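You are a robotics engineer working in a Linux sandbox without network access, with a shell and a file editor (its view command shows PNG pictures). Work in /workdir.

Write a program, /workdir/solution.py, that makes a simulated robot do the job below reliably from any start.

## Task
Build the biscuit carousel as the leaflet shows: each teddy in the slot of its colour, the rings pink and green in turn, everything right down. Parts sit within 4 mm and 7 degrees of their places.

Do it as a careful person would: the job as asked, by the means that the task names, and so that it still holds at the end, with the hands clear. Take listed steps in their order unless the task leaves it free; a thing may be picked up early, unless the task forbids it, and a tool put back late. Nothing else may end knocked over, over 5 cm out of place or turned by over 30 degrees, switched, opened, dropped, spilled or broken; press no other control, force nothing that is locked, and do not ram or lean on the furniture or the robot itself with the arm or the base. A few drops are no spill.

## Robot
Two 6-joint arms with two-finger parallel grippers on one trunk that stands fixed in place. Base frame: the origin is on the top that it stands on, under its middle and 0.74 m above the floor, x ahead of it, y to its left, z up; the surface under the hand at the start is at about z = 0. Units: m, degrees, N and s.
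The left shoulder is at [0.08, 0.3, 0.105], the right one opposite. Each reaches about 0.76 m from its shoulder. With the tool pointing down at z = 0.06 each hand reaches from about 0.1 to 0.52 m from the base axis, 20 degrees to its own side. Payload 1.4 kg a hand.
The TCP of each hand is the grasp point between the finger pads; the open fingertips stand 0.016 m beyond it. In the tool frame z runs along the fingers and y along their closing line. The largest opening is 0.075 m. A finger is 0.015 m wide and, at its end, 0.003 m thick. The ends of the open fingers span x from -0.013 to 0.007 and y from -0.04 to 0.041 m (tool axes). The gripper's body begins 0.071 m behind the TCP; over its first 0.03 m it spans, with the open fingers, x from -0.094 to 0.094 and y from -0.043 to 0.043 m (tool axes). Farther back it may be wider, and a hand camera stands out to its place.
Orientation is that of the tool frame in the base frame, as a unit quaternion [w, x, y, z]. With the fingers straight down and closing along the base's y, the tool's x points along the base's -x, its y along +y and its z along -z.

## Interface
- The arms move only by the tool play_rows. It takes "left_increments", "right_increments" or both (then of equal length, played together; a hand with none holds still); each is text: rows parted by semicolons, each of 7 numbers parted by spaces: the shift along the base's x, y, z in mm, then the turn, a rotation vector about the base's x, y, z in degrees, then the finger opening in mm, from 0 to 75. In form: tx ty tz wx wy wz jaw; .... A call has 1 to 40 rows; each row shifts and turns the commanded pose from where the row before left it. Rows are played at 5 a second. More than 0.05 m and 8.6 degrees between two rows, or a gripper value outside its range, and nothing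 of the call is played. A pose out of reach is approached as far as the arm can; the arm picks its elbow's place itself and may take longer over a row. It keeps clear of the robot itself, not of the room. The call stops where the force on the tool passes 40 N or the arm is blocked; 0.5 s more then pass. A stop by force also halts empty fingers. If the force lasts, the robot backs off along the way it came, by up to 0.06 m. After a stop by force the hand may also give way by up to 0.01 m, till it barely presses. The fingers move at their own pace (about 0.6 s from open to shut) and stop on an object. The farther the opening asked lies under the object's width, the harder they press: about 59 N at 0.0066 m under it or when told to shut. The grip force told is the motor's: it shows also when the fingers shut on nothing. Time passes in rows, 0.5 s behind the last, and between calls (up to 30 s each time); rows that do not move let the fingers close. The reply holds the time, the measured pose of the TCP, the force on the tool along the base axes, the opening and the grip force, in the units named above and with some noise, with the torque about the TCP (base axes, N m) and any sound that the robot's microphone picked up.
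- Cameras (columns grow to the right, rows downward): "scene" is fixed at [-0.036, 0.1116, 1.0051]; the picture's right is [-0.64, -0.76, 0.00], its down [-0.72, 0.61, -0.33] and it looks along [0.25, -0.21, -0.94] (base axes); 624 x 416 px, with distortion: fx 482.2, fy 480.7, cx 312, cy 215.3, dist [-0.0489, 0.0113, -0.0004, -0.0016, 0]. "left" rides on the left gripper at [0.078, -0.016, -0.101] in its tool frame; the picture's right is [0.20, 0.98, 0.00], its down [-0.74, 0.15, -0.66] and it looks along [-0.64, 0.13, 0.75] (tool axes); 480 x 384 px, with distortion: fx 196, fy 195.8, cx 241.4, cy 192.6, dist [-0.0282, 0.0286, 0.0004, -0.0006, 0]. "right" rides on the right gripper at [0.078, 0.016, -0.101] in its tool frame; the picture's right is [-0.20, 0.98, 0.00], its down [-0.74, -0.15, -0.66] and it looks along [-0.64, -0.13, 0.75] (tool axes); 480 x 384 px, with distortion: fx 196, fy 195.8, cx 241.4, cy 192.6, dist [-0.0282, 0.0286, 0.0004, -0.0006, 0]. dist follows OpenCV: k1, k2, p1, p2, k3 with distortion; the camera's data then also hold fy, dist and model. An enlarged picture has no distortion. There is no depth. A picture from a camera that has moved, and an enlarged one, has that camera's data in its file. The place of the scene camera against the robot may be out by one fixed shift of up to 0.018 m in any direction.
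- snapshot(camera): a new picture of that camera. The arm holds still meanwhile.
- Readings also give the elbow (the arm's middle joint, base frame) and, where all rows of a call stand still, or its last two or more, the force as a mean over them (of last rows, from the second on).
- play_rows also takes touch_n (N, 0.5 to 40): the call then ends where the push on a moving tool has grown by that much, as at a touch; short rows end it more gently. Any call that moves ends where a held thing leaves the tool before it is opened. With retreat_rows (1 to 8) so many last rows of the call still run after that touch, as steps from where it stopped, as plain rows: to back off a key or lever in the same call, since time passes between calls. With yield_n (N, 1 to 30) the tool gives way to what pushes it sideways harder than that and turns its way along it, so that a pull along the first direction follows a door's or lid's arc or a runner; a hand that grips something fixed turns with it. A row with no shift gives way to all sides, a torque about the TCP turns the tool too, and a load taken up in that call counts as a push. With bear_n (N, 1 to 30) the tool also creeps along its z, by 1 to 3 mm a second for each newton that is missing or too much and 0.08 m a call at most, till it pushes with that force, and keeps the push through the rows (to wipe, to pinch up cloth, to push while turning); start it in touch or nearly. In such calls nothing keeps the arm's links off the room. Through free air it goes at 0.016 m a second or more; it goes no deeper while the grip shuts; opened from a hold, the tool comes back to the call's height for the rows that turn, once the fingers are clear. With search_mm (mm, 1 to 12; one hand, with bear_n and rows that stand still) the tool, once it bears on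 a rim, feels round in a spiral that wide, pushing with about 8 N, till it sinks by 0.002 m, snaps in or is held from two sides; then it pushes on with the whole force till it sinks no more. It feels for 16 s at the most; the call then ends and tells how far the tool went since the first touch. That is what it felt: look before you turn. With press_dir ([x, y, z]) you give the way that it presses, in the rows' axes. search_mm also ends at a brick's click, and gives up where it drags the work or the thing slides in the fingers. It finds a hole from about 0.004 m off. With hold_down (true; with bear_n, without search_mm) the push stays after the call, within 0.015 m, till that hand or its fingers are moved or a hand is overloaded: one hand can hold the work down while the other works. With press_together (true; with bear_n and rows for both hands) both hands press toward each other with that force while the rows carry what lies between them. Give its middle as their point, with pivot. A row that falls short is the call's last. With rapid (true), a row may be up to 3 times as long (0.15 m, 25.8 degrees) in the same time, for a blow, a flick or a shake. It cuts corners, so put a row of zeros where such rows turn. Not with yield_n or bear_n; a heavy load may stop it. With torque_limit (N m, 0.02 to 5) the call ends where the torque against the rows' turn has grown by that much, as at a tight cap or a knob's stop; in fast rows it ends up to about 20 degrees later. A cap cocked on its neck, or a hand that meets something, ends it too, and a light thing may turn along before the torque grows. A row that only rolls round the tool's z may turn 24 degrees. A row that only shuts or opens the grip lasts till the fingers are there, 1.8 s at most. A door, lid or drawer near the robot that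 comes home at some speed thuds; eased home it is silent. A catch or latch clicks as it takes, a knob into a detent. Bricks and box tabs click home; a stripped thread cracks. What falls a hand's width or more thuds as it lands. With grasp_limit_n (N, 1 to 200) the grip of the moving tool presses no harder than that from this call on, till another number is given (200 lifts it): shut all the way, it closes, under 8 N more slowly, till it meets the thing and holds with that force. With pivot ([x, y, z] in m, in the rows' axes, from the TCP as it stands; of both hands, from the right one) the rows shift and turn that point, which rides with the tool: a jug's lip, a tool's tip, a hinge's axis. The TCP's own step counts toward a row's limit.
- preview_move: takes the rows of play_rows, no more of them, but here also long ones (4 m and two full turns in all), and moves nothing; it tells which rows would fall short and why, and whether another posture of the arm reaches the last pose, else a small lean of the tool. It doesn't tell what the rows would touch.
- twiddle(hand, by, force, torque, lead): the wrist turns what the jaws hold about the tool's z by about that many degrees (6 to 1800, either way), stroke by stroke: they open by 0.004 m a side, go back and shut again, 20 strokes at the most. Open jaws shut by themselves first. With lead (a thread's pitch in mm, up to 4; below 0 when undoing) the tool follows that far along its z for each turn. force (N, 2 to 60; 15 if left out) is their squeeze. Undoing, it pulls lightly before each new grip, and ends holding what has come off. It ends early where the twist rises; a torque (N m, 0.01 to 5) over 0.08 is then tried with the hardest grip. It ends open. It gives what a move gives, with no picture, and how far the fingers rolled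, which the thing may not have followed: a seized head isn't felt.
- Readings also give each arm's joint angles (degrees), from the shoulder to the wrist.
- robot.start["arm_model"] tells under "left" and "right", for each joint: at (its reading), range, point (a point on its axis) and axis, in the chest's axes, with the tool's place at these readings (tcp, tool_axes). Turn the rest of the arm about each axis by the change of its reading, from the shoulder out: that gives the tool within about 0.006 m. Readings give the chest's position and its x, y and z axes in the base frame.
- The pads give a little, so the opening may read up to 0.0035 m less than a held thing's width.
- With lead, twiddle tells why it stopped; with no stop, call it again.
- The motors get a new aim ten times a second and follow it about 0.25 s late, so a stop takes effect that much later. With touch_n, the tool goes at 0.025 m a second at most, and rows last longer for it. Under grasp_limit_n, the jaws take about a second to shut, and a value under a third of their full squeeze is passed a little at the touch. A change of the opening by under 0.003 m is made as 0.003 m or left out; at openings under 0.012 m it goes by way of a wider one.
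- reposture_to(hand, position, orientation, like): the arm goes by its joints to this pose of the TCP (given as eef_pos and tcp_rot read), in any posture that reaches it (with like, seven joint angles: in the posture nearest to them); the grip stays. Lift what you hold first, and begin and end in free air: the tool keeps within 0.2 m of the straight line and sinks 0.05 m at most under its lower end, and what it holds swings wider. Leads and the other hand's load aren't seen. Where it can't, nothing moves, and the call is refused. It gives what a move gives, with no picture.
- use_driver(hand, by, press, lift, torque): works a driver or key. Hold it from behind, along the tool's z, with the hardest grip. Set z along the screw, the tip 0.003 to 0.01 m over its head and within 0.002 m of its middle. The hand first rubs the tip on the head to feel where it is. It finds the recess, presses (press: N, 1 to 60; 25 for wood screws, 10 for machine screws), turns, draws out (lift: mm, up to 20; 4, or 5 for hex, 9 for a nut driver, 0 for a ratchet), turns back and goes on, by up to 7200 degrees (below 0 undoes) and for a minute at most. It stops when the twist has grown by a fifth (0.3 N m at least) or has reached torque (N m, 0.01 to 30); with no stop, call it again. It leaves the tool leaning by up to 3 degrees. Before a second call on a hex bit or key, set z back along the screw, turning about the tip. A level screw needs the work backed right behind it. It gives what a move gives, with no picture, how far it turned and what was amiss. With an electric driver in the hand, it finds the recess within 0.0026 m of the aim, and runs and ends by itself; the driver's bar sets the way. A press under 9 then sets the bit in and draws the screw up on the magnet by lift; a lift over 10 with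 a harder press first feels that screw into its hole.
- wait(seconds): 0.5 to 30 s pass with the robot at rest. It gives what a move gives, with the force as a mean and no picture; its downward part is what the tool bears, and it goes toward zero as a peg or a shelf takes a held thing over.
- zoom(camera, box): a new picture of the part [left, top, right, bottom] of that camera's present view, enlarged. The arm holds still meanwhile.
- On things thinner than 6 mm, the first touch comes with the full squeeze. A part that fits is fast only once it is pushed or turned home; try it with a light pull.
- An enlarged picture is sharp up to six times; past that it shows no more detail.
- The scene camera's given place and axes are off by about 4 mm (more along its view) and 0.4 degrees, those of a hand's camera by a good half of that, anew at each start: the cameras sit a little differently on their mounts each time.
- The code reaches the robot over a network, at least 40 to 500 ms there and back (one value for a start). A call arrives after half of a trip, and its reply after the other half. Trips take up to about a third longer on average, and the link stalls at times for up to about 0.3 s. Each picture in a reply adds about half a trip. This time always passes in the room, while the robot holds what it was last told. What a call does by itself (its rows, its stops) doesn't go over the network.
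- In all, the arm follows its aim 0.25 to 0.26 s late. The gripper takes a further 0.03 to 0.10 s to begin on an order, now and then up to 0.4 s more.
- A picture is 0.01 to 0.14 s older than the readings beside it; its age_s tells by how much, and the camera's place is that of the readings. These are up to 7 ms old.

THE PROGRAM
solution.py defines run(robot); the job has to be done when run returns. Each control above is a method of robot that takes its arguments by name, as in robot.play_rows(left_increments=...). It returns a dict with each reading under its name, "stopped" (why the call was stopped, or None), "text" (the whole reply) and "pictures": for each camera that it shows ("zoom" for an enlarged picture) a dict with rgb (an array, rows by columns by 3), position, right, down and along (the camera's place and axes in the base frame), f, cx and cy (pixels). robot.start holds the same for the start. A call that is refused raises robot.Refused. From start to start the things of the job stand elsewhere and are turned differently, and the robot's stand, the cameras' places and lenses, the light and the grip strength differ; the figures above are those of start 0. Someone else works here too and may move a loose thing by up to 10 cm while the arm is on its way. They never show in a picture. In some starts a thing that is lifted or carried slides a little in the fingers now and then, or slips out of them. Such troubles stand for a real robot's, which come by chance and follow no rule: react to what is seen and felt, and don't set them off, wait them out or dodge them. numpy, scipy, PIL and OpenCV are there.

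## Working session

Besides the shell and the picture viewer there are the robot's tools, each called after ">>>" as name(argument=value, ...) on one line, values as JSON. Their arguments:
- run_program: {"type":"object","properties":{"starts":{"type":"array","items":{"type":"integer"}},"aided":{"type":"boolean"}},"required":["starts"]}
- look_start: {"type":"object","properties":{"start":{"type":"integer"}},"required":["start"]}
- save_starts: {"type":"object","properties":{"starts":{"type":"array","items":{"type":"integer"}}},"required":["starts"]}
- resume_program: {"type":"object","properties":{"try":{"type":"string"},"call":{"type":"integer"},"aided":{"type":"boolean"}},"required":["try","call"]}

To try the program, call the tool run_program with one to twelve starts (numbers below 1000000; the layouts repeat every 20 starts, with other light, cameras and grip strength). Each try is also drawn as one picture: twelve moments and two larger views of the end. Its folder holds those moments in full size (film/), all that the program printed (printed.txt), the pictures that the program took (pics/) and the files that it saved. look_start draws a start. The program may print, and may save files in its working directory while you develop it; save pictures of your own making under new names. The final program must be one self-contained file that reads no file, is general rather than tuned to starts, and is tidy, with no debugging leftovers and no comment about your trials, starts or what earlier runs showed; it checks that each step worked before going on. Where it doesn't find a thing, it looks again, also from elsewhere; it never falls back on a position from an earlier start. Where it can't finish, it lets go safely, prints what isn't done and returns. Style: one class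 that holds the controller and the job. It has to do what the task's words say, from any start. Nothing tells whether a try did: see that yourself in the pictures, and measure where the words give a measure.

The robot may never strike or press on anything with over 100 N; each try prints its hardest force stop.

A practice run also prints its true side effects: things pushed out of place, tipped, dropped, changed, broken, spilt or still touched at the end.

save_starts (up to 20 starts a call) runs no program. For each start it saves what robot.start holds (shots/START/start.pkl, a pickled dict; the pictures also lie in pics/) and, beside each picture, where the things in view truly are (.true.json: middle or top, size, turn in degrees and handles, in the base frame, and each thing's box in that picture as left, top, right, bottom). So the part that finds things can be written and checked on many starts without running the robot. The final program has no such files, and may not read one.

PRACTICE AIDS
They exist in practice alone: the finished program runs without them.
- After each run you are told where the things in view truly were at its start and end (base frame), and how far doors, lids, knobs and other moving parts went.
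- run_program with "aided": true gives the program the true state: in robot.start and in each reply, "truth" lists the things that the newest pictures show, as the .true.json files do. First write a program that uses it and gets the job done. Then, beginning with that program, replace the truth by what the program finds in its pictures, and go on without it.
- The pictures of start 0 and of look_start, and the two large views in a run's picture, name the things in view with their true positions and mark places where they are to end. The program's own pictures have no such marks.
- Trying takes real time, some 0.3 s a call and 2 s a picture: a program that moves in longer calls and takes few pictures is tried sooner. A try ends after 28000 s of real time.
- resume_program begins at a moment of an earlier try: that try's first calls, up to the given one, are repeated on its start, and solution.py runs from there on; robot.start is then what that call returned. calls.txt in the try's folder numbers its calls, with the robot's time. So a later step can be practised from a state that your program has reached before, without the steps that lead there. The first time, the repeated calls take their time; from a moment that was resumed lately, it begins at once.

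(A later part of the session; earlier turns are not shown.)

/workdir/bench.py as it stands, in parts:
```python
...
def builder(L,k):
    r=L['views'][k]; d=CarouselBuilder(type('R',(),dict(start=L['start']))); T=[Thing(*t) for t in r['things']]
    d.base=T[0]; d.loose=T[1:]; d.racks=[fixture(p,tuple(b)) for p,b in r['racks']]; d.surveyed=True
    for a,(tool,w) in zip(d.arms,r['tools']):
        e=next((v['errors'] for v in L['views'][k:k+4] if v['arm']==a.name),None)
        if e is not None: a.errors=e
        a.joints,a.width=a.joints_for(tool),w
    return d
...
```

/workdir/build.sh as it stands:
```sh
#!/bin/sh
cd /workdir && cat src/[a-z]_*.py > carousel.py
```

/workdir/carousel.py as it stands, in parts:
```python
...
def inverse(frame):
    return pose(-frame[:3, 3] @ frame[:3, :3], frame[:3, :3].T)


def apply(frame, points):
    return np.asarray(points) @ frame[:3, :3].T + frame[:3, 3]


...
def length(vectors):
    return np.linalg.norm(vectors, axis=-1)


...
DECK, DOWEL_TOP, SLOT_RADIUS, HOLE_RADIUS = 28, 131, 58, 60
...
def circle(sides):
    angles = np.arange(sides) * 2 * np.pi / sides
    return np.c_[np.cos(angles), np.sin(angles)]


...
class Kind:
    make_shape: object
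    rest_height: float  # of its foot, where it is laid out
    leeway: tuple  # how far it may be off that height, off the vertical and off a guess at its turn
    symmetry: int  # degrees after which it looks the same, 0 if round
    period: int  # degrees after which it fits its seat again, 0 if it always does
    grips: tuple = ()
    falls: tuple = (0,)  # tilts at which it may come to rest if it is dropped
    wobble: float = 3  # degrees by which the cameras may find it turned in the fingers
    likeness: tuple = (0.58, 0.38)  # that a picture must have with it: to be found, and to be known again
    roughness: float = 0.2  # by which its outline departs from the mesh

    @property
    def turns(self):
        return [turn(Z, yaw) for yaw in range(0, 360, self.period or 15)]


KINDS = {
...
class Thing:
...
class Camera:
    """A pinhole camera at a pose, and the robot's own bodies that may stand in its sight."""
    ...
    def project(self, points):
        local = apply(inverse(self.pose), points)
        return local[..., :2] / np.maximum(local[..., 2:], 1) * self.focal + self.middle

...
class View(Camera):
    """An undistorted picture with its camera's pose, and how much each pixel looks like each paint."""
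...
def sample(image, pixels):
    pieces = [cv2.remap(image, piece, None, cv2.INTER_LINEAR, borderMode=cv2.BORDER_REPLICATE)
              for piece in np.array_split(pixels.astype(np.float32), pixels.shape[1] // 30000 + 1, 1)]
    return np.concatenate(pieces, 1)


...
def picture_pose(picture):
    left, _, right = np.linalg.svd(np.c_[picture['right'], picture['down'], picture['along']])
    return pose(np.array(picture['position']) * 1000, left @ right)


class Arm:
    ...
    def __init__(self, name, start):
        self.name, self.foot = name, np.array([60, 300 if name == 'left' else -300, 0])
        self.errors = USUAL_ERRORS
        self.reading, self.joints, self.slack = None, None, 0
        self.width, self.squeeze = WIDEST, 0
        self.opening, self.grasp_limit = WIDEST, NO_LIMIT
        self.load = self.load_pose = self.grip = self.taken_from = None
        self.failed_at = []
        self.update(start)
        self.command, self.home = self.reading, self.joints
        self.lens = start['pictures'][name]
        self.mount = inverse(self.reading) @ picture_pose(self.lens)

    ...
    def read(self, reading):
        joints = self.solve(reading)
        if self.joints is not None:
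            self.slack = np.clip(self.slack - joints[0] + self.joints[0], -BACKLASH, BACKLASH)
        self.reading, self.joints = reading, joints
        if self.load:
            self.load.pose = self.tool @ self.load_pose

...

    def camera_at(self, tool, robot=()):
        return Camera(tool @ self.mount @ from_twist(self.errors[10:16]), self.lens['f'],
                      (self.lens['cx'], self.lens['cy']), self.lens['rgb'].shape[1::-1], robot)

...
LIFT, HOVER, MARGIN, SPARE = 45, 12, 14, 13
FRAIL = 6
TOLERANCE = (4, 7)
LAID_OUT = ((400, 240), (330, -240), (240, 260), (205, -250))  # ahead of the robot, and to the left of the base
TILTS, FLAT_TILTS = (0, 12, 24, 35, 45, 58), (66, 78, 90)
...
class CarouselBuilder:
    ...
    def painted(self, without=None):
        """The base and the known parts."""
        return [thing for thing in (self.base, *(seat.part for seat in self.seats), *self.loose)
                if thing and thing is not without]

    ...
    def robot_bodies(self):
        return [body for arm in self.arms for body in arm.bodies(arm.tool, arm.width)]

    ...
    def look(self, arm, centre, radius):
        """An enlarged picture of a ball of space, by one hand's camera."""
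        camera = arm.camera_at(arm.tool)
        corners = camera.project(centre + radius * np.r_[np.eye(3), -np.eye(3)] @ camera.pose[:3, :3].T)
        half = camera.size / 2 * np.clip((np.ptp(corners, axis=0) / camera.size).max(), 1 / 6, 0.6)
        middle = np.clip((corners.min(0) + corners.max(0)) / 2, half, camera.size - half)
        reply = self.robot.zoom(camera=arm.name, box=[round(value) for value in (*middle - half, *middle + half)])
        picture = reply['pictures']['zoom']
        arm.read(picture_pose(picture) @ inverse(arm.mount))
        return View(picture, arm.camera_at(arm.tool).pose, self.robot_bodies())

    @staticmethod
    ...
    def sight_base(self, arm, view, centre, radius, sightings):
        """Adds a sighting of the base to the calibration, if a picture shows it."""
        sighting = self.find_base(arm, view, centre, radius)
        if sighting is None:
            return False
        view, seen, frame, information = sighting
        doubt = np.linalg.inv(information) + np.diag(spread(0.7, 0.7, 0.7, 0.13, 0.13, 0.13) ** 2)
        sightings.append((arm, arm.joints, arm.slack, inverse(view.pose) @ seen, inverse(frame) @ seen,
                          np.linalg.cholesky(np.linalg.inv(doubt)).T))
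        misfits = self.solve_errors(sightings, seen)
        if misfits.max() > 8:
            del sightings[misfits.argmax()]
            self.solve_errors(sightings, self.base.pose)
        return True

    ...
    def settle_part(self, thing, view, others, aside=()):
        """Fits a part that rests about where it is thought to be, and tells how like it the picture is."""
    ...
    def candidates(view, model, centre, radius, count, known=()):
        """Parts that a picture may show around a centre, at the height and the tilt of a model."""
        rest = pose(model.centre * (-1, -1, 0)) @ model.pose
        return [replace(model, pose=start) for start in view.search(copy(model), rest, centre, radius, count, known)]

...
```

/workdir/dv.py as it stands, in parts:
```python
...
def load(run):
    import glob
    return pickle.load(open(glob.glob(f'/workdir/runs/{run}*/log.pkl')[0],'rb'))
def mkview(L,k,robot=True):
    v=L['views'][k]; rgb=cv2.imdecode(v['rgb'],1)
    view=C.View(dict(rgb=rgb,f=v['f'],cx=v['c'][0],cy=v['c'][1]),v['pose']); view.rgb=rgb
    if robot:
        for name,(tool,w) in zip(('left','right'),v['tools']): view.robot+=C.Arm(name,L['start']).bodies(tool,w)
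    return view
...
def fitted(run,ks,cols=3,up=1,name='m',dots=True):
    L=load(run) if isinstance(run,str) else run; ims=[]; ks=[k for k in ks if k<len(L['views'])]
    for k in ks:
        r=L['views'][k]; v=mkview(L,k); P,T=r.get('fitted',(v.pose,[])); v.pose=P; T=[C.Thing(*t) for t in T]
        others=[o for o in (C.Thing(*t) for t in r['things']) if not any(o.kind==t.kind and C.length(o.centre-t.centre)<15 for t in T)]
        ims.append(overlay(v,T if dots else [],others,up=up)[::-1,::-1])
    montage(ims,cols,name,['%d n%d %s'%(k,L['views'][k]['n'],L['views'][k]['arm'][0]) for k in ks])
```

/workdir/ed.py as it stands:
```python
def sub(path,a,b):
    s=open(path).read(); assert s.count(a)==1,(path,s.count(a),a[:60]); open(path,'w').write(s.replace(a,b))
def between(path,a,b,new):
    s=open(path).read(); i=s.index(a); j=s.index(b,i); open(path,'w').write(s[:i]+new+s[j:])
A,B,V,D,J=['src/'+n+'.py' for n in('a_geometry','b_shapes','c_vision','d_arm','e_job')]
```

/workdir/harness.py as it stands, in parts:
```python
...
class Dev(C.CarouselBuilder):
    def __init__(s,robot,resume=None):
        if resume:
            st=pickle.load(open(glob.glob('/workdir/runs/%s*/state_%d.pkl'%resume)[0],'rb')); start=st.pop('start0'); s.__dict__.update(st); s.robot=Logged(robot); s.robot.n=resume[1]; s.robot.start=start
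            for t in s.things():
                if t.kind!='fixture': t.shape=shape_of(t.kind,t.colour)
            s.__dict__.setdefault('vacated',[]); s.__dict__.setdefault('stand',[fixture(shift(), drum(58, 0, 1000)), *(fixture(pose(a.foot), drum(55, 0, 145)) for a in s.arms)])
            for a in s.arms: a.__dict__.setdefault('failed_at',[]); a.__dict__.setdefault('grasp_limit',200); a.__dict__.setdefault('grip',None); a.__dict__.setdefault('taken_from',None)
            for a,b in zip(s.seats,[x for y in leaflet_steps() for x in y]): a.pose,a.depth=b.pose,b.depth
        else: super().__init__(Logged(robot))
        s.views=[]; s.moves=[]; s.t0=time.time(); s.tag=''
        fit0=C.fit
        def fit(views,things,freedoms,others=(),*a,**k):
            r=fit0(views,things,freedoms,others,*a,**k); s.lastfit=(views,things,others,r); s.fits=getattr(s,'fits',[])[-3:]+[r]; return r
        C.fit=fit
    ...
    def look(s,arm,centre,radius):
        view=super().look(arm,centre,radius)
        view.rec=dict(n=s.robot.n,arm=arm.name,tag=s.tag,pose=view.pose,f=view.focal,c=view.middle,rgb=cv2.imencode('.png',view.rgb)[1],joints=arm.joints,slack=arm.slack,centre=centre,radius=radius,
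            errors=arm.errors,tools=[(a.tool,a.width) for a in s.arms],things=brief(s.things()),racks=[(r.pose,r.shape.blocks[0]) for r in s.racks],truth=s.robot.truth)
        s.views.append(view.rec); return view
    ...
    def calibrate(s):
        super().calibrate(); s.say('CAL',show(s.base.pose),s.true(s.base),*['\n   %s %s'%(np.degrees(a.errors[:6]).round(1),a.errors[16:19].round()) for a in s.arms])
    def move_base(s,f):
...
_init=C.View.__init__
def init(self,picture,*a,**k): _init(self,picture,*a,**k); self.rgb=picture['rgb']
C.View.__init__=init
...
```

View /workdir/v/m.png

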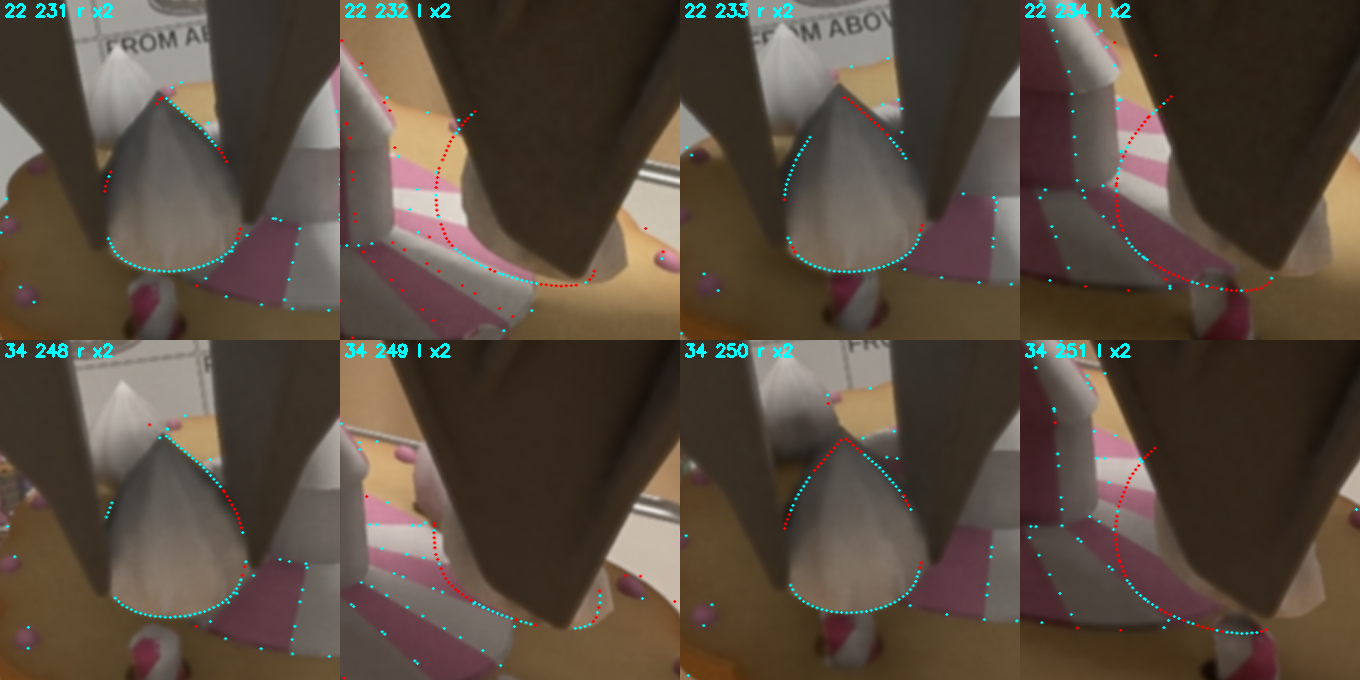

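```bash
cd /workdir; sed -n 408,432p runs/043_start39/dev.txt | cut -c1-250; echo; sed -n 358,392p runs/043_start43/dev.txt | cut -c1-250
```

```text
     T[ 0.2  0.8 -7.1] miss [ 0.3 -0.4  0. ] Fz 2.6 sq 1.2
     T[-0.3  0.4 -4.5] miss [0.2 0.4 1.1] Fz 1.7 sq 1.6
     T[-0.2 -0.4 -5.1] miss [0.5 0.5 2.3] Fz 2.2 sq 1.0
[678 t1040] MOVEBASE [ 7.6 -5.8  0.8 -2.7 -2.9 -4.1] TRUE [ 354. -257.   65.] yaw -86.0 tilt 0
[678 t1040]  sight v251 meringue 0.85/89 0.85/223; 0.84/90 0.86/226; part [-0.8 -0.2 -1.2 -0.  -0.5 -0.1] base [ 0.   0.   0.8 -2.6 -3.  -0.1] TRUE [ 311. -216.  129.] yaw -66.0 tilt 16
[678 t1040]    above [-3.1 -0.8  5.2]
[681 t1043] MOVEBASE [-6.1  4.9 -1.4  0.1  0.3 -0.1] TRUE [ 354. -257.   65.] yaw -86.0 tilt 0
[681 t1043]  sight v253 meringue 0.79/133 0.87/255; 0.80/104 0.88/268; part [ 3.3  2.3 -5.1  1.   0.5  0.3] base [ 0.   0.  -1.4  0.1  0.3 -0. ] TRUE [ 310. -216.  150.] yaw -66.0 tilt 16
[681 t1043]    above [-9.   1.6 26.1]
Trying again: the pale meringue lies otherwise in the fingers than planned.
[681 t1043] RECOVER [('left', 'None', 0.0, 75.0), ('right', 'pale meringue', 1.9, 21.7)]
     g[  0.2  -0.6 -24.8] miss [-0.2  0.1 -0. ] Fz 0.8 sq 2.1
     T[ 0.2 -0.1 -9. ] miss [-0.4  0.3 -0.3] Fz 1.1 sq 1.9
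     T[ 0.3 -0.3 -5.7] miss [-0.   0.2  1.4] Fz 4.0 sq 1.9
     T[ 0.  -0.2 -7.4] miss [-0.3 -0.3  6.8] Fz 11.1 sq 1.6
Trying again: no arm can bring a pale meringue to its seat.
[690 t1065] RECOVER [('left', 'None', 0.2, 75.0), ('right', 'None', 0.1, 35.7)]
[698 t1073] stock v255 meringue 0.9 0.98 [ 283. -431.] e1;
[698 t1073] PLAN pale meringue right cost 14 tilt 24 width 22 short 0 posts 3
[702 t1090]  locate v257 meringue like 0.99 [ 282.4 -429.7   16.4] moved [-0.4  1.  -0.1 -0.1 -0.1  0. ] TRUE [ 282. -431.   17.] yaw -98.0 tilt 0
[704 t1093]  locate v258 meringue like 1.00 [ 281.8 -430.5   16.9] moved [-0.6 -0.8  0.5 -0.2 -0.1  0. ] TRUE [ 282. -431.   17.] yaw -98.0 tilt 0
[707 t1095]  locate v259 meringue like 1.00 [ 282.2 -430.5   16.9] moved [ 0.4 -0.   0.1 -0.1 -0.1 -0. ] TRUE [ 282. -431.   17.] yaw -98.0 tilt 0
[721 t1110]  held width 21.5 force 3.0 steps 13
[725 t1118]  sight v260 meringue 0.97/143 0.87/300; 0.55/160 0.83/286; part [ 0.6 -0.2 -0.6  0.5  0.2 -0.1] base [ 0.3 -0.1 -0.9 -0.   0.1  0.1] TRUE [ 313. -215.  155.] yaw -83.0 tilt 1
[725 t1118]    above [-0.4 -1.  26.7]

[586 t1264]  sight v218 roof 0.81/380 0.81/80; part [ 0.3  0.2 -0.5 -0.1  0.1  0. ] base [-0.5  0.3 -0.6 -0.1  0.1  0.1] 
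[586 t1264]    above [-1.  -0.3 -0.1]
[590 t1269]  sight v220 roof 0.86/409 0.74/68; part [-1.2 -0.2 -1.2 -0.1  0.2 -0. ] base [-0.8  0.1 -0.6  0.1  0.4 -0.2] 
[590 t1269]  INSPECT [1.4 0.3]
[590 t1269] checkpoint
[590 t1269] PLAN pale meringue right cost 15 tilt 24 width 22 short 0 posts 3
[594 t1284]  locate v222 meringue like 0.68 [ 220.5 -421.3   16.8] moved [ 0.5  0.1 -1.9 -0.  -0.1  0. ] TRUE [ 220. -421.   17.] yaw -90.0 tilt 0
[596 t1288]  locate v223 meringue like 0.64 [ 220.5 -421.3   16.8] moved [0. 0. 0. 0. 0. 0.] TRUE [ 220. -421.   17.] yaw -90.0 tilt 0
Trying again: the pale meringue is not where it was.
[596 t1288] RECOVER [('left', 'None', 0.1, 74.6), ('right', 'None', 0.0, 35.8)]
[601 t1303] PLAN pale meringue right cost 15 tilt 24 width 22 short 0 posts 3
[605 t1317]  locate v224 meringue like 0.65 [ 220.8 -375.1   15.9] moved [0. 0. 0. 0. 0. 0.] TRUE [ 220. -371.   17.] yaw -90.0 tilt 0
Trying again: the pale meringue is not where it was.
[605 t1317] RECOVER [('left', 'None', 0.1, 74.6), ('right', 'None', 0.0, 35.8)]
[614 t1337] stock v225 meringue 0.98 1.0 [ 222. -372.] e2; NO meringue 0.77 0.79 [ 222. -422.] e2;
[617 t1347] stock v228 NO meringue 0.7 0.72 [ 222. -419.] e3;
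[619 t1354] stock v230
[619 t1354] PLAN pale meringue right cost 15 tilt 24 width 22 short 0 posts 3
[623 t1369]  locate v231 meringue like 0.65 [ 220.7 -371.9   17.3] moved [-1.   0.  -0.8  0.  -0.   0. ] TRUE [ 220. -371.   17.] yaw -90.0 tilt 0
[625 t1373]  locate v232 meringue like 0.62 [ 220.7 -371.9   17.3] moved [0. 0. 0. 0. 0. 0.] TRUE [ 220. -371.   17.] yaw -90.0 tilt 0
Trying again: the pale meringue is not where it was.
[625 t1373] RECOVER [('left', 'None', 0.0, 74.6), ('right', 'None', 0.1, 35.8)]
[633 t1395] stock v233 meringue 0.97 1.0 [ 221. -369.] e3;
[635 t1402] stock v235
[638 t1410] stock v236 meringue 0.75 0.82 [ 224. -422.] e4;
[638 t1410] PLAN pale meringue right cost 15 tilt 24 width 22 short 0 posts 3
[642 t1427]  locate v238 meringue like 0.73 [ 221.5 -421.3   16.3] moved [-2.1  0.5 -2.2 -0.  -0.1  0. ] TRUE [ 220. -421.   17.] yaw -90.0 tilt 0
[644 t1431]  locate v239 meringue like 0.66 [ 220.4 -422.    16.9] moved [-1.1 -0.7  0.6 -0.1 -0.1  0. ] TRUE [ 220. -421.   17.] yaw -90.0 tilt 0
[647 t1435]  locate v240 meringue like 0.60 [ 220.4 -422.    16.9] moved [0. 0. 0. 0. 0. 0.] TRUE [ 220. -421.   17.] yaw -90.0 tilt 0
Trying again: the pale meringue is not where it was.
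[647 t1435] RECOVER [('left', 'None', 0.2, 74.6), ('right', 'None', 0.2, 35.8)]
[654 t1453] PLAN pale meringue right cost 16 tilt 24 width 22 short 0 posts 3
[658 t1469]  locate v241 meringue like 0.61 [ 220.8 -270.8   18.3] moved [0. 0. 0. 0. 0. 0.] TRUE [ 220. -271.   17.] yaw -90.0 tilt 0
Trying again: the pale meringue is not where it was.
[658 t1469] RECOVER [('left', 'None', 0.0, 74.6), ('right', 'None', 0.2, 35.8)]
```

```bash
cd /workdir; sed -n 128,175p runs/043_start43/dev.txt | cut -c1-250; echo; sed -n 203,222p runs/043_start30/dev.txt | cut -c1-250;  echo; sed -n 314,332p runs/043_start53/dev.txt | cut -c1-250; echo;  sed -n 18,34p runs/043_start31/dev.txt | cut -c1-250
```

```text
[251 t617]  sight v102 ring 0.88/232 0.68/239; part [ 1.  -0.4 -0.7  0.2  0.4 -0.8] base [-0.9  1.1 -1.4  0.2  0.3 -0. ] TRUE [ 299. -105.  100.] yaw -76.0 tilt 0
[251 t617]    above [-1.2  0.2 -0.1]
[255 t622]  sight v104 ring 0.87/252 0.67/244; part [-1.7  0.9 -1.8  0.3  0.4 -1.1] base [-0.9  1.  -1.7  0.2  0.2 -0.1] TRUE [ 299. -105.  100.] yaw -76.0 tilt 0
[255 t622]  INSPECT [1.1 0.3]
[255 t622] checkpoint
[255 t622] PLAN purple teddy right cost 13 tilt 45 width 10 short 0 posts 3
[261 t641]  locate v106 teddy like 0.19 [352.3  70.7  38.6] moved [0. 0. 0. 0. 0. 0.] TRUE [348.  71.  42.] yaw -89.0 tilt 0
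Trying again: the purple teddy is not where it was.
[261 t641] RECOVER [('left', 'None', 0.0, 74.9), ('right', 'None', 0.1, 23.0)]
[268 t656] stock v107 teddy 0.68 0.77 [352.  71.] e5;
[268 t656] PLAN purple teddy right cost 14 tilt 24 width 10 short 0 posts 3
[272 t670]  locate v109 teddy like 0.08 [352.4  71.1  39.2] moved [0. 0. 0. 0. 0. 0.] TRUE [348.  71.  42.] yaw -89.0 tilt 0
Trying again: the purple teddy is not where it was.
[272 t670] RECOVER [('left', 'None', 0.0, 74.9), ('right', 'None', 0.1, 23.0)]
[279 t689] stock v110 teddy 0.81 0.71 [355.  69.] e8;
[279 t689] PLAN purple teddy left cost 15 tilt 24 width 10 short 0 posts 3
[284 t706]  locate v112 teddy like 0.69 [350.5  70.5  39.2] moved [ 2.3  4.8  0.  -0.1 -0.2  0. ] TRUE [348.  71.  42.] yaw -89.0 tilt 0
[286 t710]  locate v113 teddy like 0.63 [349.7  70.6  39.5] moved [-0.1  0.4  0.3 -0.6  0.6 -0.3] TRUE [348.  71.  42.] yaw -89.0 tilt 0
[289 t714]  locate v114 teddy like 0.43 [349.4  70.1  40.6] moved [-0.4  0.3  1.1 -0.1 -0.2  0.3] TRUE [348.  71.  42.] yaw -89.0 tilt 0
[291 t718]  held width 9.6 force 15.6 steps 1
[295 t724]  sight v115 teddy 0.42/250 0.77/258; part [ 1.2 -1.  -1.4 -0.3  0.1 -0.5] base [-1.6  1.2 -1.9 -0.   0.2 -0.1] TRUE [359. -96.  78.] yaw -83.0 tilt 1
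[295 t724]    above [ 1.8  1.8 31.6]
     g[ -1.4  -1.7 -10.6] miss [-1.1  0.5 -6. ] Fz 1.0 sq 15.3
[298 t727]  sight v117 teddy 0.49/246 0.78/237; part [ 0.7 -1.  -0.   0.2  0.6 -0.2] base [-2.3  1.1 -1.8 -0.2  0.1 -0.1] TRUE [356. -98.  61.] yaw -84.0 tilt 1
[298 t727]    above [-1.7  1.6 14.6]
     g[ 0.8 -0.1  3.3] miss [-0.6 -0.4 -0.9] Fz 1.4 sq 16.1
     T[ 0.7  0.3 -6.1] miss [ 0.3  0.2 -2.8] Fz 0.5 sq 15.8
     T[-0.2 -0.2 -1.7] miss [ 0.1  0.3 -1.2] Fz 1.3 sq 15.4
     T[-0.2 -0.3 -3.3] miss [ 0.9  0.5 -0.5] Fz -0.8 sq 15.8
     T[-0.8 -0.6 -3. ] miss [ 1.1 -0.3  2.1] Fz 2.7 sq 15.6
[305 t735]  sight v119 teddy 0.51/246 0.80/217; part [ 0.4 -0.6 -0.2 -0.2 -0.5  0.3] base [-1.9  1.2 -2.5 -0.2  0.2 -0. ] TRUE [358. -98.  47.] yaw -84.0 tilt 1
[305 t735]    above [ 0.2 -0.1  1.3]
[309 t741]  sight v121 teddy 0.45/342 0.79/230; part [-0.6  1.7 -1.2  1.1  0.1  1.1] base [-0.7  1.6 -1.9 -0.   0.2  0.1] TRUE [358. -99.  47.] yaw -84.0 tilt 0
[309 t741]  INSPECT [0.8 1.6]
[309 t741] checkpoint
[309 t741] PLAN green teddy left cost 18 tilt 24 width 36 short 0 posts 3
[314 t762]  locate v123 teddy like 0.78 [348.2 250.5  40. ] moved [-2.4  1.3  0.1 -0.1 -0.1  0.1] TRUE [347. 251.  42.] yaw -89.0 tilt 0
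[316 t766]  locate v124 teddy like 0.75 [348.6 252.9  40.1] moved [ 2.3 -0.5  0.1 -0.1  0.2 -0.3] TRUE [347. 251.  42.] yaw -89.0 tilt 0
[319 t771]  locate v125 teddy like 0.74 [349.  252.5  39.9] moved [-0.4 -0.3 -0.2  0.1  0.  -0. ] TRUE [347. 251.  42.] yaw -89.0 tilt 0
[321 t776]  held width 36.2 force 11.5 steps 1
[325 t786]  sight v126 teddy 0.42/240 0.74/150; part [ 0.4 -0.5 -1.4 -0.1 -2.9  0.4] base [-0.7 -0.7 -2.7  0.2  0.1 -0.7] TRUE [ 311. -161.   80.] yaw -173.0 tilt 1
[325 t786]    above [ 5.3 -0.3 33.8]
Trying again: the left arm cannot reach where it should go.
[325 t786] RECOVER [('left', 'green teddy', 10.8, 36.2), ('right', 'None', 0.0, 74.6)]
[327 t796] PLAN green teddy left cost 7 tilt 21 width 36 short 0 posts 1
[331 t809]  sight v128 teddy 0.70/312 0.90/272; part [ 0.4  0.7 -1.  -1.2  3.4  0.9] base [-0.2  2.2 -1.4  0.4  0.1  0.1] TRUE [ 242. -110.   83.] yaw -83.0 tilt 3
[331 t809]    above [-1.9  1.2 36.9]
     g[ -1.   -1.1 -16. ] miss [ 1.2  0.1 -2.1] Fz 0.7 sq 11.1

     T[ 0.5  0.7 -5.5] miss [ 0.3  1.8 -2.2] Fz 0.8 sq 26.5
     T[-0.3 -1.6 -2.3] miss [-0.1  1.  -0.4] Fz 0.6 sq 25.7
     T[-0.1 -0.9 -3.1] miss [0.4 0.1 2.8] Fz 3.1 sq 25.6
[358 t656]  sight v142 teddy 0.50/272 0.76/169; part [ 0.8  0.2 -0.8  0.3  0.1 -1.7] base [ 0.2  0.6 -1.2 -0.1 -0.1 -0.2] TRUE [379.   2.  47.] yaw 1.0 tilt 3
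[358 t656]    above [-1.4 -0.1  1.7]
[362 t660]  sight v144 teddy 0.47/387 0.83/149; part [-7.3 -2.2  5.5 -6.  -1.2  3. ] base [ 0.9  0.9 -0.4 -0.  -0.1 -0.1] TRUE [379.   6.  47.] yaw 1.0 tilt 9
[362 t660]  INSPECT [10.6  6.8]
[366 t664]  sight v147 teddy 0.66/427 0.79/238; part [ -0.    3.1   0.3 -10.   -0.7  -0.5] base [ 0.2 -1.  -0.2 -0.1  0.1 -0.3] TRUE [379.   6.  47.] yaw 1.0 tilt 9
[366 t664]  INSPECT [4.1 9.9]
[371 t672]  sight v150 teddy 0.72/191 0.77/98; part [ 0.4  3.6 -0.3 -8.7  0.1  0.7] base [ 0.1 -1.2 -0.3  0.1  0.1 -0.2] TRUE [379.   6.  47.] yaw 1.0 tilt 9
[371 t672]  INSPECT [4.9 8.9]
Trying again: the yellow teddy does not sit in its seat.
[371 t672] RECOVER [('left', 'None', 0.1, 22.9), ('right', 'None', 0.0, 75.0)]
[375 t679] PLAN yellow teddy left cost 18 tilt 24 width 36 short 0 posts 3
[379 t691]  locate v152 teddy like 0.65 [388.3  -2.5  36.8] moved [ -7.9   5.5 -10.6  -0.9   0.6  -0.4] TRUE [379.   6.  47.] yaw 1.0 tilt 9
[381 t695]  locate v153 teddy like 0.61 [379.6   1.   43.1] moved [ 9.  -2.2  6.9  1.1 -0.8 -1.2] TRUE [379.   6.  47.] yaw 1.0 tilt 9
[384 t699]  locate v154 teddy like 0.65 [379.3   1.6  43.9] moved [  0.2  -0.2   0.9   0.4  -0.7 179.9] TRUE [379.   6.  47.] yaw 1.0 tilt 9
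[386 t703]  held width 36.0 force 12.6 steps 1
[390 t707]  sight v155 teddy 0.66/338 0.82/263; part [ 1.  -0.2 -3.8 -0.9 -1.  -1.4] base [-1.2 -0.5 -1.8  0.2  0.5 -0.4] TRUE [382.   8.  77.] yaw 2.0 tilt 1
[390 t707]    above [ 2.6  5.3 30.8]

     T[ 0.3  0.4 -8.4] miss [-0.6  0.7 -5.8] Fz 0.1 sq 19.9
     T[ 0.2 -0.5  1.3] miss [-0.2  0.3 -1. ] Fz 0.6 sq 20.3
     T[ 0.1 -0.3 -4. ] miss [-1.4 -0.2  0.8] Fz 1.9 sq 19.6
[537 t1214]  sight v202 pole 0.78/218 0.77/98; part [ 0.8  0.4 -0.2 -2.9  0.1 -3.5] base [-0.5  0.9 -3.   0.2  0.3  0.2] TRUE [ 269. -148.   67.] yaw -104.0 tilt 2
[537 t1214]    above [-0.5  1.8  0.2]
[541 t1220]  sight v204 pole 0.72/323 0.67/84; part [-3.   3.7 -2.  -1.9  0.8 14.9] base [-1.9  0.1 -2.8  0.1  0.3  0. ] TRUE [ 269. -146.   67.] yaw -104.0 tilt 4
[541 t1220]  INSPECT [4.5 2.1]
[545 t1224]  sight v207 pole 0.84/257 0.77/134; part [-1.1  4.4  0.2 -1.3  0.3 -2. ] base [-1.  -0.4 -0.3  0.   0.3 -0. ] TRUE [ 269. -146.   67.] yaw -104.0 tilt 4
[545 t1224]  INSPECT [4.8 1.3]
[550 t1239]  sight v210 pole 0.33/162 0.85/74; part [-1.6 -3.9  0.4 -2.3  1.9 57.4] base [ 1.3 -0.2  2.  -0.4  0.1 -0.5] TRUE [ 269. -146.   67.] yaw -104.0 tilt 4
[550 t1239]  INSPECT [5.9 2.5]
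Trying again: the red pole does not sit in its seat.
[550 t1239] RECOVER [('left', 'None', 0.1, 22.0), ('right', 'None', 0.0, 74.9)]
[557 t1255] stock v212 pole 0.84 0.79 [ 274. -154.] e6;
[557 t1255] PLAN red pole right cost 10 tilt 35 width 9 short 0 posts 3
[562 t1280]  locate v214 pole like 0.86 [ 269.7 -147.4   65.5] moved [ 5.2  1.7 -0.1  0.6 -0.8 -1.2] TRUE [ 269. -146.   67.] yaw -104.0 tilt 4
[564 t1284]  locate v215 pole like 0.85 [ 270.4 -149.5   65.7] moved [-2.3  0.4  0.  -0.1  0.1 -1.7] TRUE [ 269. -146.   67.] yaw -104.0 tilt 4
[567 t1289]  locate v216 pole like 0.82 [ 270.7 -148.5   68.2] moved [ 0.4 -0.5  2.6  0.2  0.  21.2] TRUE [ 269. -146.   67.] yaw -104.0 tilt 4
[569 t1294]  held width 8.0 force 34.2 steps 1

[94 t230]  locate v50 ring like 0.94 [193.   87.8   6.8] moved [ 1.5 -0.6  1.2  0.2  0.2 -0. ] TRUE [331.  73.  16.] yaw -90.0 tilt 0
[96 t234]  locate v51 ring like 0.96 [193.4  87.7   6.6] moved [ 0.3 -0.1 -0.2  0.  -0.   0. ] TRUE [331.  73.  16.] yaw -90.0 tilt 0
[99 t237]  locate v52 ring like 0.95 [193.7  89.    6.5] moved [ 0.3  1.4 -0.1 -0.1  0.1 -0. ] TRUE [331.  73.  16.] yaw -90.0 tilt 0
[102 t241]  held width 40.7 force 8.5 steps 1
   STOPPED stopped in row 14 (right hand): the held thing left the tool; the commanded pose is now the measured one
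   SOUND heard: thud
Trying again: the right arm stopped: stopped in row 14 (right hand): the held thing left the tool; the commanded pose is now the measured one.
[104 t247] RECOVER [('left', 'None', 0.0, 75.0), ('right', 'pink ring', 0.0, 27.6)]
[111 t258] stock v53 ring 0.89 0.92 [304.  85.] e35;
[111 t258] PLAN pink ring left cost 15 tilt 45 width 41 short 8 posts 3
[116 t273]  locate v55 ring like 0.94 [331.9 237.1  16.1] moved [ 0.9 -0.6  0.5  0.  -0.3 -0. ] TRUE [331. 237.  16.] yaw -90.0 tilt 0
[118 t277]  locate v56 ring like 0.93 [331.  237.8  15.8] moved [-1.   0.8 -0.3  0.   0.1 -0. ] TRUE [331. 237.  16.] yaw -90.0 tilt 0
[121 t280]  locate v57 ring like 0.88 [330.9 237.9  16.3] moved [-0.1  0.1  0.4  0.2 -0.1 -0. ] TRUE [331. 237.  16.] yaw -90.0 tilt 0
[123 t283]  held width 40.5 force 7.9 steps 1
[127 t290]  sight v58 ring 0.84/260 0.85/270; part [-0.2 -0.6  0.5  0.3  0.5 -0.5] base [ 0.4 -0.2 -0.6 -0.  -0.1  0. ] TRUE [ 328. -104.  151.] yaw -171.0 tilt 1
[127 t290]    above [ -1.8  -0.1 115. ]
     g[ 1.3  0.2 -5.2] miss [-1.  -0.2  1. ] Fz 0.9 sq 6.6
```

```bash
cd /workdir; export OMP_NUM_THREADS=1 OPENBLAS_NUM_THREADS=1; cat > t23.py <<'EOF'
import dv
L=dv.load('043_start43'); dv.fitted(L,[106,109,114,222,223,224,225,240],4)
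EOF
python3 t23.py; python3 -c "
import cv2; im=cv2.imread('v/m.png'); print(im.shape)"
```

```text
(768, 1920, 3)
```

View /workdir/v/m.png

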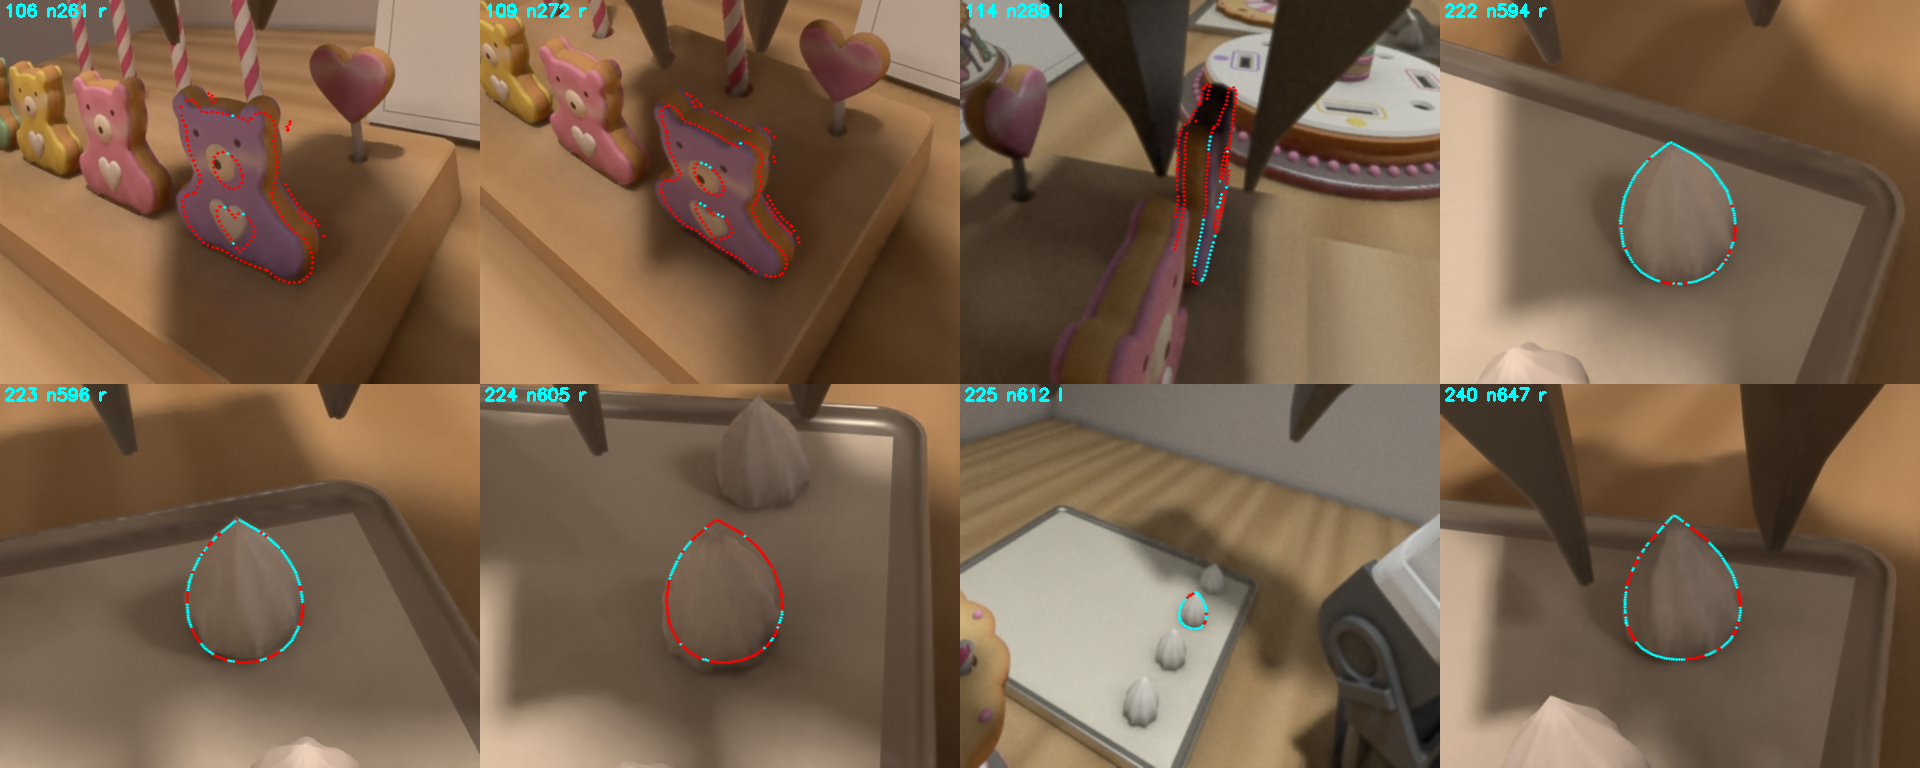

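```bash
cd /workdir; export OMP_NUM_THREADS=1 OPENBLAS_NUM_THREADS=1; sed -n 95,149p src/b_shapes.py; cat > t24.py <<'EOF'
import dv,glob,pickle,numpy as np,cv2
from carousel import *
out={}
for path in sorted(glob.glob('runs/04[23]*/log.pkl')+glob.glob('runs/035*/log.pkl')):
    L=pickle.load(open(path,'rb')); row=[]
    k0=next(k for k,v in enumerate(L['views']) if 'fitted' in v); base=Thing(*L['views'][k0]['things'][0])
    spots=apply(base.pose,np.c_[circle(24)*38,np.full(24,DECK)])
    for name in ('left','right'):
        C_=[]
        for k in range(k0):
            v=L['views'][k]
            if v['arm']!=name or v['radius']>101: continue
            im=cv2.GaussianBlur(cv2.imdecode(v['rgb'],1).astype(np.float32),(0,0),1.5); cam=Camera(v['pose'],v['f'],v['c'],im.shape[1::-1])
            c=np.median(sample(im,cam.project(spots)[None])[0],0); C_.append(c)
        C_=np.array(C_); l=np.log(C_+6); w=l[:,0]-l[:,1]-0.04; c=l[:,2]-l[:,1]+0.04
        row.append('%s w %.2f±%.2f c %.2f±%.2f G %3.0f-%3.0f max %3.0f'%(name[0],np.median(w),w.std(),np.median(c),c.std(),C_[:,1].min(),C_[:,1].max(),C_.max()))
        out[path.split('/')[1],name]=np.median(C_/C_[:,1:2],0)
    print(path.split('/')[1],*row,flush=True)
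pickle.dump(out,open('whites.pkl','wb'))
EOF
timeout 560 python3 t24.py
```

```text
    return 0, 0, (low + high) / 2, half_x, half_y, (high - low) / 2, 0


def stripes(count, phase=0):
    return lambda azimuth, _: ('pink', 'white')[int((azimuth - phase) % 360 * count / 360) % 2]


def iced(outline, colour, core, face):
    """A biscuit lying flat, iced on both faces."""
    icing = loft(outline, [(1, core), (0.99, face - 0.7), (0.95, face), (0, face)], colour)
    return [loft(outline, [(0, -core), (1.03, -core), (1.03, core), (0, core)], 'plain'),
            icing, *moved(turn(Y, 180), icing)]


HEART = mirrored([(0, -17), (3.6, -13.4), (8.4, -8.4), (12.6, -3.6), (15.1, 0.6), (15.8, 4), (15.1, 7.6),
                  (12.6, 11), (8.1, 12.6), (4.2, 11.5), (1.5, 9), (0, 6.7)])
TEDDY = mirrored([(0, 15.1), (4.7, 15.4), (9.2, 16), (13.2, 14.9), (16.7, 15.3), (20.5, 17.3), (23.2, 20.5),
                  (24.3, 24.5), (24, 27.3), (22.2, 29.7), (19.2, 30.7), (16.5, 33), (13.7, 37.5), (13.1, 39.4),
                  (14.7, 42.5), (16.4, 47), (17, 51.5), (16.6, 55), (16.8, 56.3), (18, 58.7), (17.9, 61),
                  (16.5, 62.8), (14.2, 63.5), (12.2, 63.1), (10.7, 61.7), (9.5, 59.9), (5.2, 60.7), (0, 60.9)])


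def base_shape(_):
    pieces = [loft(circle(32), [(100, 0), (100, 5), (84, 5), (84, DECK - 2.4), (0, DECK - 2.4)], 'plain'),
              loft(circle(64), [(83, DECK - 2.4), (83, DECK - 1.6), (81.4, DECK), (0, DECK)], 'white'),
              loft(circle(12), [(4, DECK), (4, DOWEL_TOP - 4), (2, DOWEL_TOP), (0, DOWEL_TOP)], 'biscuit')]
    corners = np.repeat([(1, 1), (-1, 1), (-1, -1), (1, -1)], 4, 0) * (4.6, 13.6)
    arcs = circle(12)[[(3 * side + k) % 12 for side in range(4) for k in range(4)]]
    frame = np.array([np.c_[corners + radius * arcs + (SLOT_RADIUS, 0), np.zeros(16)] for radius in (4.95, 2.85)])
    for k, colour in enumerate(SLOT_COLOURS):
        dot = moved(shift(74), loft(circle(16), [(5.2, 0), (0, 0)], colour))
        pieces += moved(turn(Z, 90 * k) @ shift(z=DECK + 0.1), skin(frame, colour), *dot)
    return Shape(pieces, [drum(100, 0, 12), drum(84, 0, DECK), drum(4, DECK, DOWEL_TOP)])


def ring_shape(colour):
    layers = [loft(circle(32), [(20.2, low), (radius, low + 0.8), (radius, high - 0.8), (20.2, high)], paint)
              for low, high, radius, paint in ((0, 4.5, 21, colour), (4.5, 11.5, 21.7, 'plain'), (11.5, 16, 21, colour))]
    faces = [loft(circle(32), [(5.5, 0), (20.2, 0)], colour),
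             loft(circle(32), [(20.2, 16), (5.5, 16), (5.5, 11.5)], colour),
             loft(circle(32), [(5.5, 11.5), (5.5, 0)], 'plain')]
    return Shape(layers + faces, [drum(21.5, 0, RING_HEIGHT)])


def teddy_shape(colour):
    face = (moved(shift(y=-9.3), loft(HEART * (0.456, 0.443), [(1, 5.4), (0, 5.4)], 'white'))
            + moved(shift(y=8.6), loft(circle(16), [(5.6, 5.4), (0, 5.4)], 'white')))
    body = iced(TEDDY - (0, 36), colour, 3, 5) + face + moved(turn(Y, 180), *face)
    return Shape(moved(shift(z=36) @ UPRIGHT, *body) + [box((-12, 12), (-3, 3), (0, 16))],
                 [slab(12, 3, 0, TAB), slab(25, 5, TAB, 32), slab(18.5, 5, 32, 64)])


def pole_shape(_):
    pitch = STRIPE_PITCH / 6
    ends = [2.5, POLE_LENGTH - 2.5]
035_start0 l w -0.01±0.00 c -0.00±0.00 G 206-234 max 241 r w -0.01±0.02 c -0.02±0.02 G 100-212 max 218
035_start1 l w 0.02±0.00 c -0.02±0.00 G 172-194 max 205 r w 0.07±0.12 c 0.01±0.08 G  74-183 max 187
035_start11 l w -0.03±0.00 c 0.01±0.00 G 156-172 max 174 r w -0.02±0.01 c 0.01±0.01 G 101-186 max 190
035_start12 l w -0.00±0.00 c -0.01±0.00 G 142-160 max 167 r w -0.01±0.01 c -0.02±0.01 G 117-201 max 208
035_start13 l w -0.04±0.00 c -0.02±0.00 G 168-198 max 198 r w -0.03±0.00 c 0.01±0.00 G 162-189 max 191
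035_start14 l w 0.04±0.00 c -0.04±0.00 G 195-223 max 242 r w -0.00±0.00 c 0.00±0.00 G 185-209 max 218
035_start15 l w -0.04±0.00 c 0.00±0.00 G 162-188 max 189 r w -0.04±0.00 c 0.01±0.00 G 138-153 max 153
035_start3 l w -0.03±0.00 c 0.04±0.00 G 178-206 max 209 r w -0.06±0.01 c 0.06±0.01 G 104-217 max 222
035_start4 l w 0.00±0.00 c 0.02±0.00 G 171-196 max 204 r w -0.03±0.00 c 0.01±0.00 G 206-218 max 219
035_start6 l w -0.02±0.00 c 0.04±0.00 G 152-167 max 171 r w 0.01±0.00 c 0.01±0.00 G 167-171 max 180
035_start7 l w -0.03±0.00 c -0.01±0.00 G 177-208 max 210 r w -0.01±0.01 c 0.01±0.01 G 101-200 max 207
035_start9 l w -0.00±0.00 c 0.03±0.00 G 199-225 max 234 r w 0.03±0.02 c 0.00±0.01 G 116-210 max 215
042_start16 l w -0.00±0.00 c 0.02±0.00 G 186-214 max 223 r w -0.00±0.00 c 0.01±0.00 G 192-215 max 224
042_start17 l w -0.02±0.00 c 0.05±0.00 G 204-220 max 224 r w 0.03±0.02 c 0.01±0.01 G  94-231 max 248
042_start18 l w -0.04±0.00 c -0.01±0.00 G 179-203 max 203 r w -0.04±0.00 c -0.02±0.00 G 167-209 max 210
042_start19 l w 0.01±0.00 c -0.02±0.00 G 190-216 max 228 r w 0.03±0.00 c -0.08±0.00 G 104-110 max 118
042_start20 l w -0.04±0.00 c 0.06±0.00 G 198-218 max 221 r w -0.07±0.02 c 0.07±0.01 G  95-253 max 254
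042_start21 l w 0.00±0.00 c -0.07±0.00 G 204-246 max 254 r w -0.03±0.01 c -0.00±0.01 G 116-208 max 209
042_start23 l w -0.01±0.00 c 0.04±0.00 G 192-217 max 223 r w -0.03±0.01 c 0.04±0.01 G 118-185 max 188
042_start24 l w 0.02±0.00 c -0.01±0.00 G 149-169 max 180 r w 0.05±0.00 c -0.04±0.00 G 165-180 max 198
042_start26 l w 0.02±0.00 c -0.05±0.00 G 163-188 max 201 r w -0.03±0.00 c -0.02±0.00 G 170-184 max 187
042_start29 l w -0.01±0.00 c -0.02±0.00 G 172-191 max 197 r w 0.00±0.02 c -0.02±0.01 G  90-208 max 212
042_start32 l w -0.06±0.00 c 0.04±0.00 G 205-237 max 238 r w -0.06±0.01 c 0.05±0.01 G 133-245 max 249
042_start33 l w 0.02±0.00 c -0.04±0.00 G 139-163 max 173 r w -0.04±0.01 c 0.01±0.01 G 140-218 max 218
043_start22 l w 0.00±0.00 c -0.02±0.00 G 177-191 max 201 r w -0.04±0.01 c 0.01±0.01 G  74-194 max 195
043_start25 l w -0.03±0.00 c 0.02±0.00 G 135-189 max 191 r w -0.05±0.00 c 0.05±0.00 G 236-252 max 254
043_start27 l w -0.02±0.00 c 0.03±0.00 G 184-198 max 203 r w -0.04±0.03 c 0.04±0.01 G 115-254 max 254
043_start28 l w -0.03±0.00 c -0.00±0.00 G 190-212 max 213 r w -0.03±0.00 c -0.00±0.00 G 215-231 max 235
043_start30 l w -0.02±0.00 c 0.03±0.00 G 183-203 max 209 r w -0.03±0.00 c 0.05±0.00 G 189-207 max 209
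043_start31 l w -0.03±0.00 c -0.00±0.00 G 174-209 max 210 r w -0.03±0.01 c -0.03±0.01 G  95-200 max 201
043_start34 l w 0.03±0.00 c -0.01±0.00 G 177-191 max 206 r w 0.00±0.00 c -0.01±0.00 G 173-199 max 208
043_start36 l w 0.06±0.00 c -0.09±0.00 G 180-196 max 216 r w 0.01±0.00 c -0.02±0.00 G 169-188 max 199
043_start39 l w -0.01±0.00 c 0.01±0.00 G 155-182 max 187 r w -0.02±0.00 c 0.01±0.00 G 164-192 max 196
043_start43 l w -0.03±0.00 c -0.01±0.00 G 181-188 max 190 r w 0.13±0.02 c -0.11±0.01 G  69-212 max 251
043_start46 l w -0.03±0.00 c 0.04±0.00 G 194-224 max 225 r w -0.00±0.01 c 0.01±0.00 G 224-250 max 255
043_start53 l w -0.05±0.00 c 0.03±0.00 G 171-198 max 198 r w -0.01±0.00 c 0.00±0.00 G 157-179 max 185
```

```bash
cd /workdir; export OMP_NUM_THREADS=1 OPENBLAS_NUM_THREADS=1; cat > /tmp/e1.py <<'EOF'
from ed import *
sub(J,"""        arm.read(picture_pose(picture) @ inverse(arm.mount))
        return View(picture, arm.camera_at(arm.tool).pose, self.robot_bodies())
""","""        arm.read(picture_pose(picture) @ inverse(arm.mount))
        return View({**picture, 'rgb': picture['rgb'] / arm.cast}, arm.camera_at(arm.tool).pose, self.robot_bodies())
""")
sub(J,"""        doubt = np.linalg.inv(information)""","""        white = np.median(sample(view.colours, view.project(apply(seen, np.c_[38 * circle(24), [DECK] * 24]))[None])[0], 0)
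        arm.casts.append(arm.cast * white / white[1] / DECK_WHITE)
        doubt = np.linalg.inv(information)""")
sub(J,'''"""Adds a sighting of the base to the calibration, if a picture shows it."""''','''"""Adds a sighting of the base to the calibration, if a picture shows it; its deck tells the camera's cast."""''')
sub(J,"FRAIL = 6\n","FRAIL = 6\nDECK_WHITE = (1.025, 1, 0.964)\n")
sub(J,'''"""An enlarged picture of a ball of space, by one hand's camera."""''','''"""An enlarged picture of a ball of space by one hand's camera, without that camera's colour cast."""''')
sub(D,"        self.failed_at = []\n","        self.failed_at, self.casts = [], [np.ones(3)]\n")
sub(D,"    def camera_at(self, tool, robot=()):","""    @property
    def cast(self):
        return np.median(self.casts, 0)

    def camera_at(self, tool, robot=()):""")
sub('harness.py',"self.rgb=picture['rgb']","self.rgb=np.clip(picture['rgb']+0.5,0,255).astype(np.uint8)")
sub('harness.py',"errors=arm.errors,tools","cast=arm.cast,errors=arm.errors,tools")
sub('harness.py',"a.__dict__.setdefault('failed_at',[]);","a.__dict__.setdefault('failed_at',[]); a.__dict__.setdefault('casts',[dv.WH.get((glob.glob('/workdir/runs/%s*'%resume[0])[0].split('/')[-1],a.name),np.array(DECK_WHITE))/DECK_WHITE]);")
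sub('harness.py',"a.errors[16:19].round())","(a.errors[16:19].round(),a.cast.round(2)))")
sub('dv.py',"""    return pickle.load(open(glob.glob(f'/workdir/runs/{run}*/log.pkl')[0],'rb'))""","""    path=glob.glob(f'/workdir/runs/{run}*/log.pkl')[0]; L=pickle.load(open(path,'rb')); L['run']=path.split('/')[-2]; return L
WH=pickle.load(open('/workdir/whites.pkl','rb')); BAL=True""")
sub('dv.py',"""rgb=cv2.imdecode(v['rgb'],1)
    view=C.View""","""rgb=cv2.imdecode(v['rgb'],1)
    if BAL and 'cast' not in v and (L.get('run'),v['arm']) in WH: rgb=rgb/(WH[L['run'],v['arm']]/C.DECK_WHITE)
    view=C.View""")
EOF
PYTHONPATH=. python3 /tmp/e1.py; ./build.sh; cat > t25.py <<'EOF'
import sys,numpy as np,dv,bench
from carousel import *
L=dv.load('043_start43')
for k in [106,109,112,113,114,222,223,224,228,231,232,238,239,240,241]:
    v=L['views'][k]; f=v['fitted'][1]; d=bench.builder(L,k); out=[]
    for dv.BAL in (False,True):
        view=dv.mkview(L,k)
        if not f: continue
        t=Thing(*f[0]); others=[o for o in d.painted() if length(o.centre-t.centre)>12]
        out.append('%.2f'%max(d.settle_part(x,view,others) for x in [t]+d.candidates(view,t,t.centre,24,4)))
    print(k,f and f[0][0],*out)
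EOF
python3 t25.py
```

```text
106 teddy 0.19 0.65
109 teddy 0.08 0.54
112 teddy 0.69 0.72
113 teddy 0.57 0.58
114 teddy 0.20 0.20
222 meringue 0.67 0.85
223 meringue 0.60 0.86
224 meringue 0.65 0.86
228 []
231 meringue 0.65 0.74
232 meringue 0.59 0.89
238 meringue 0.73 0.90
239 meringue 0.58 0.83
240 meringue 0.46 0.70
241 meringue 0.61 0.95
```

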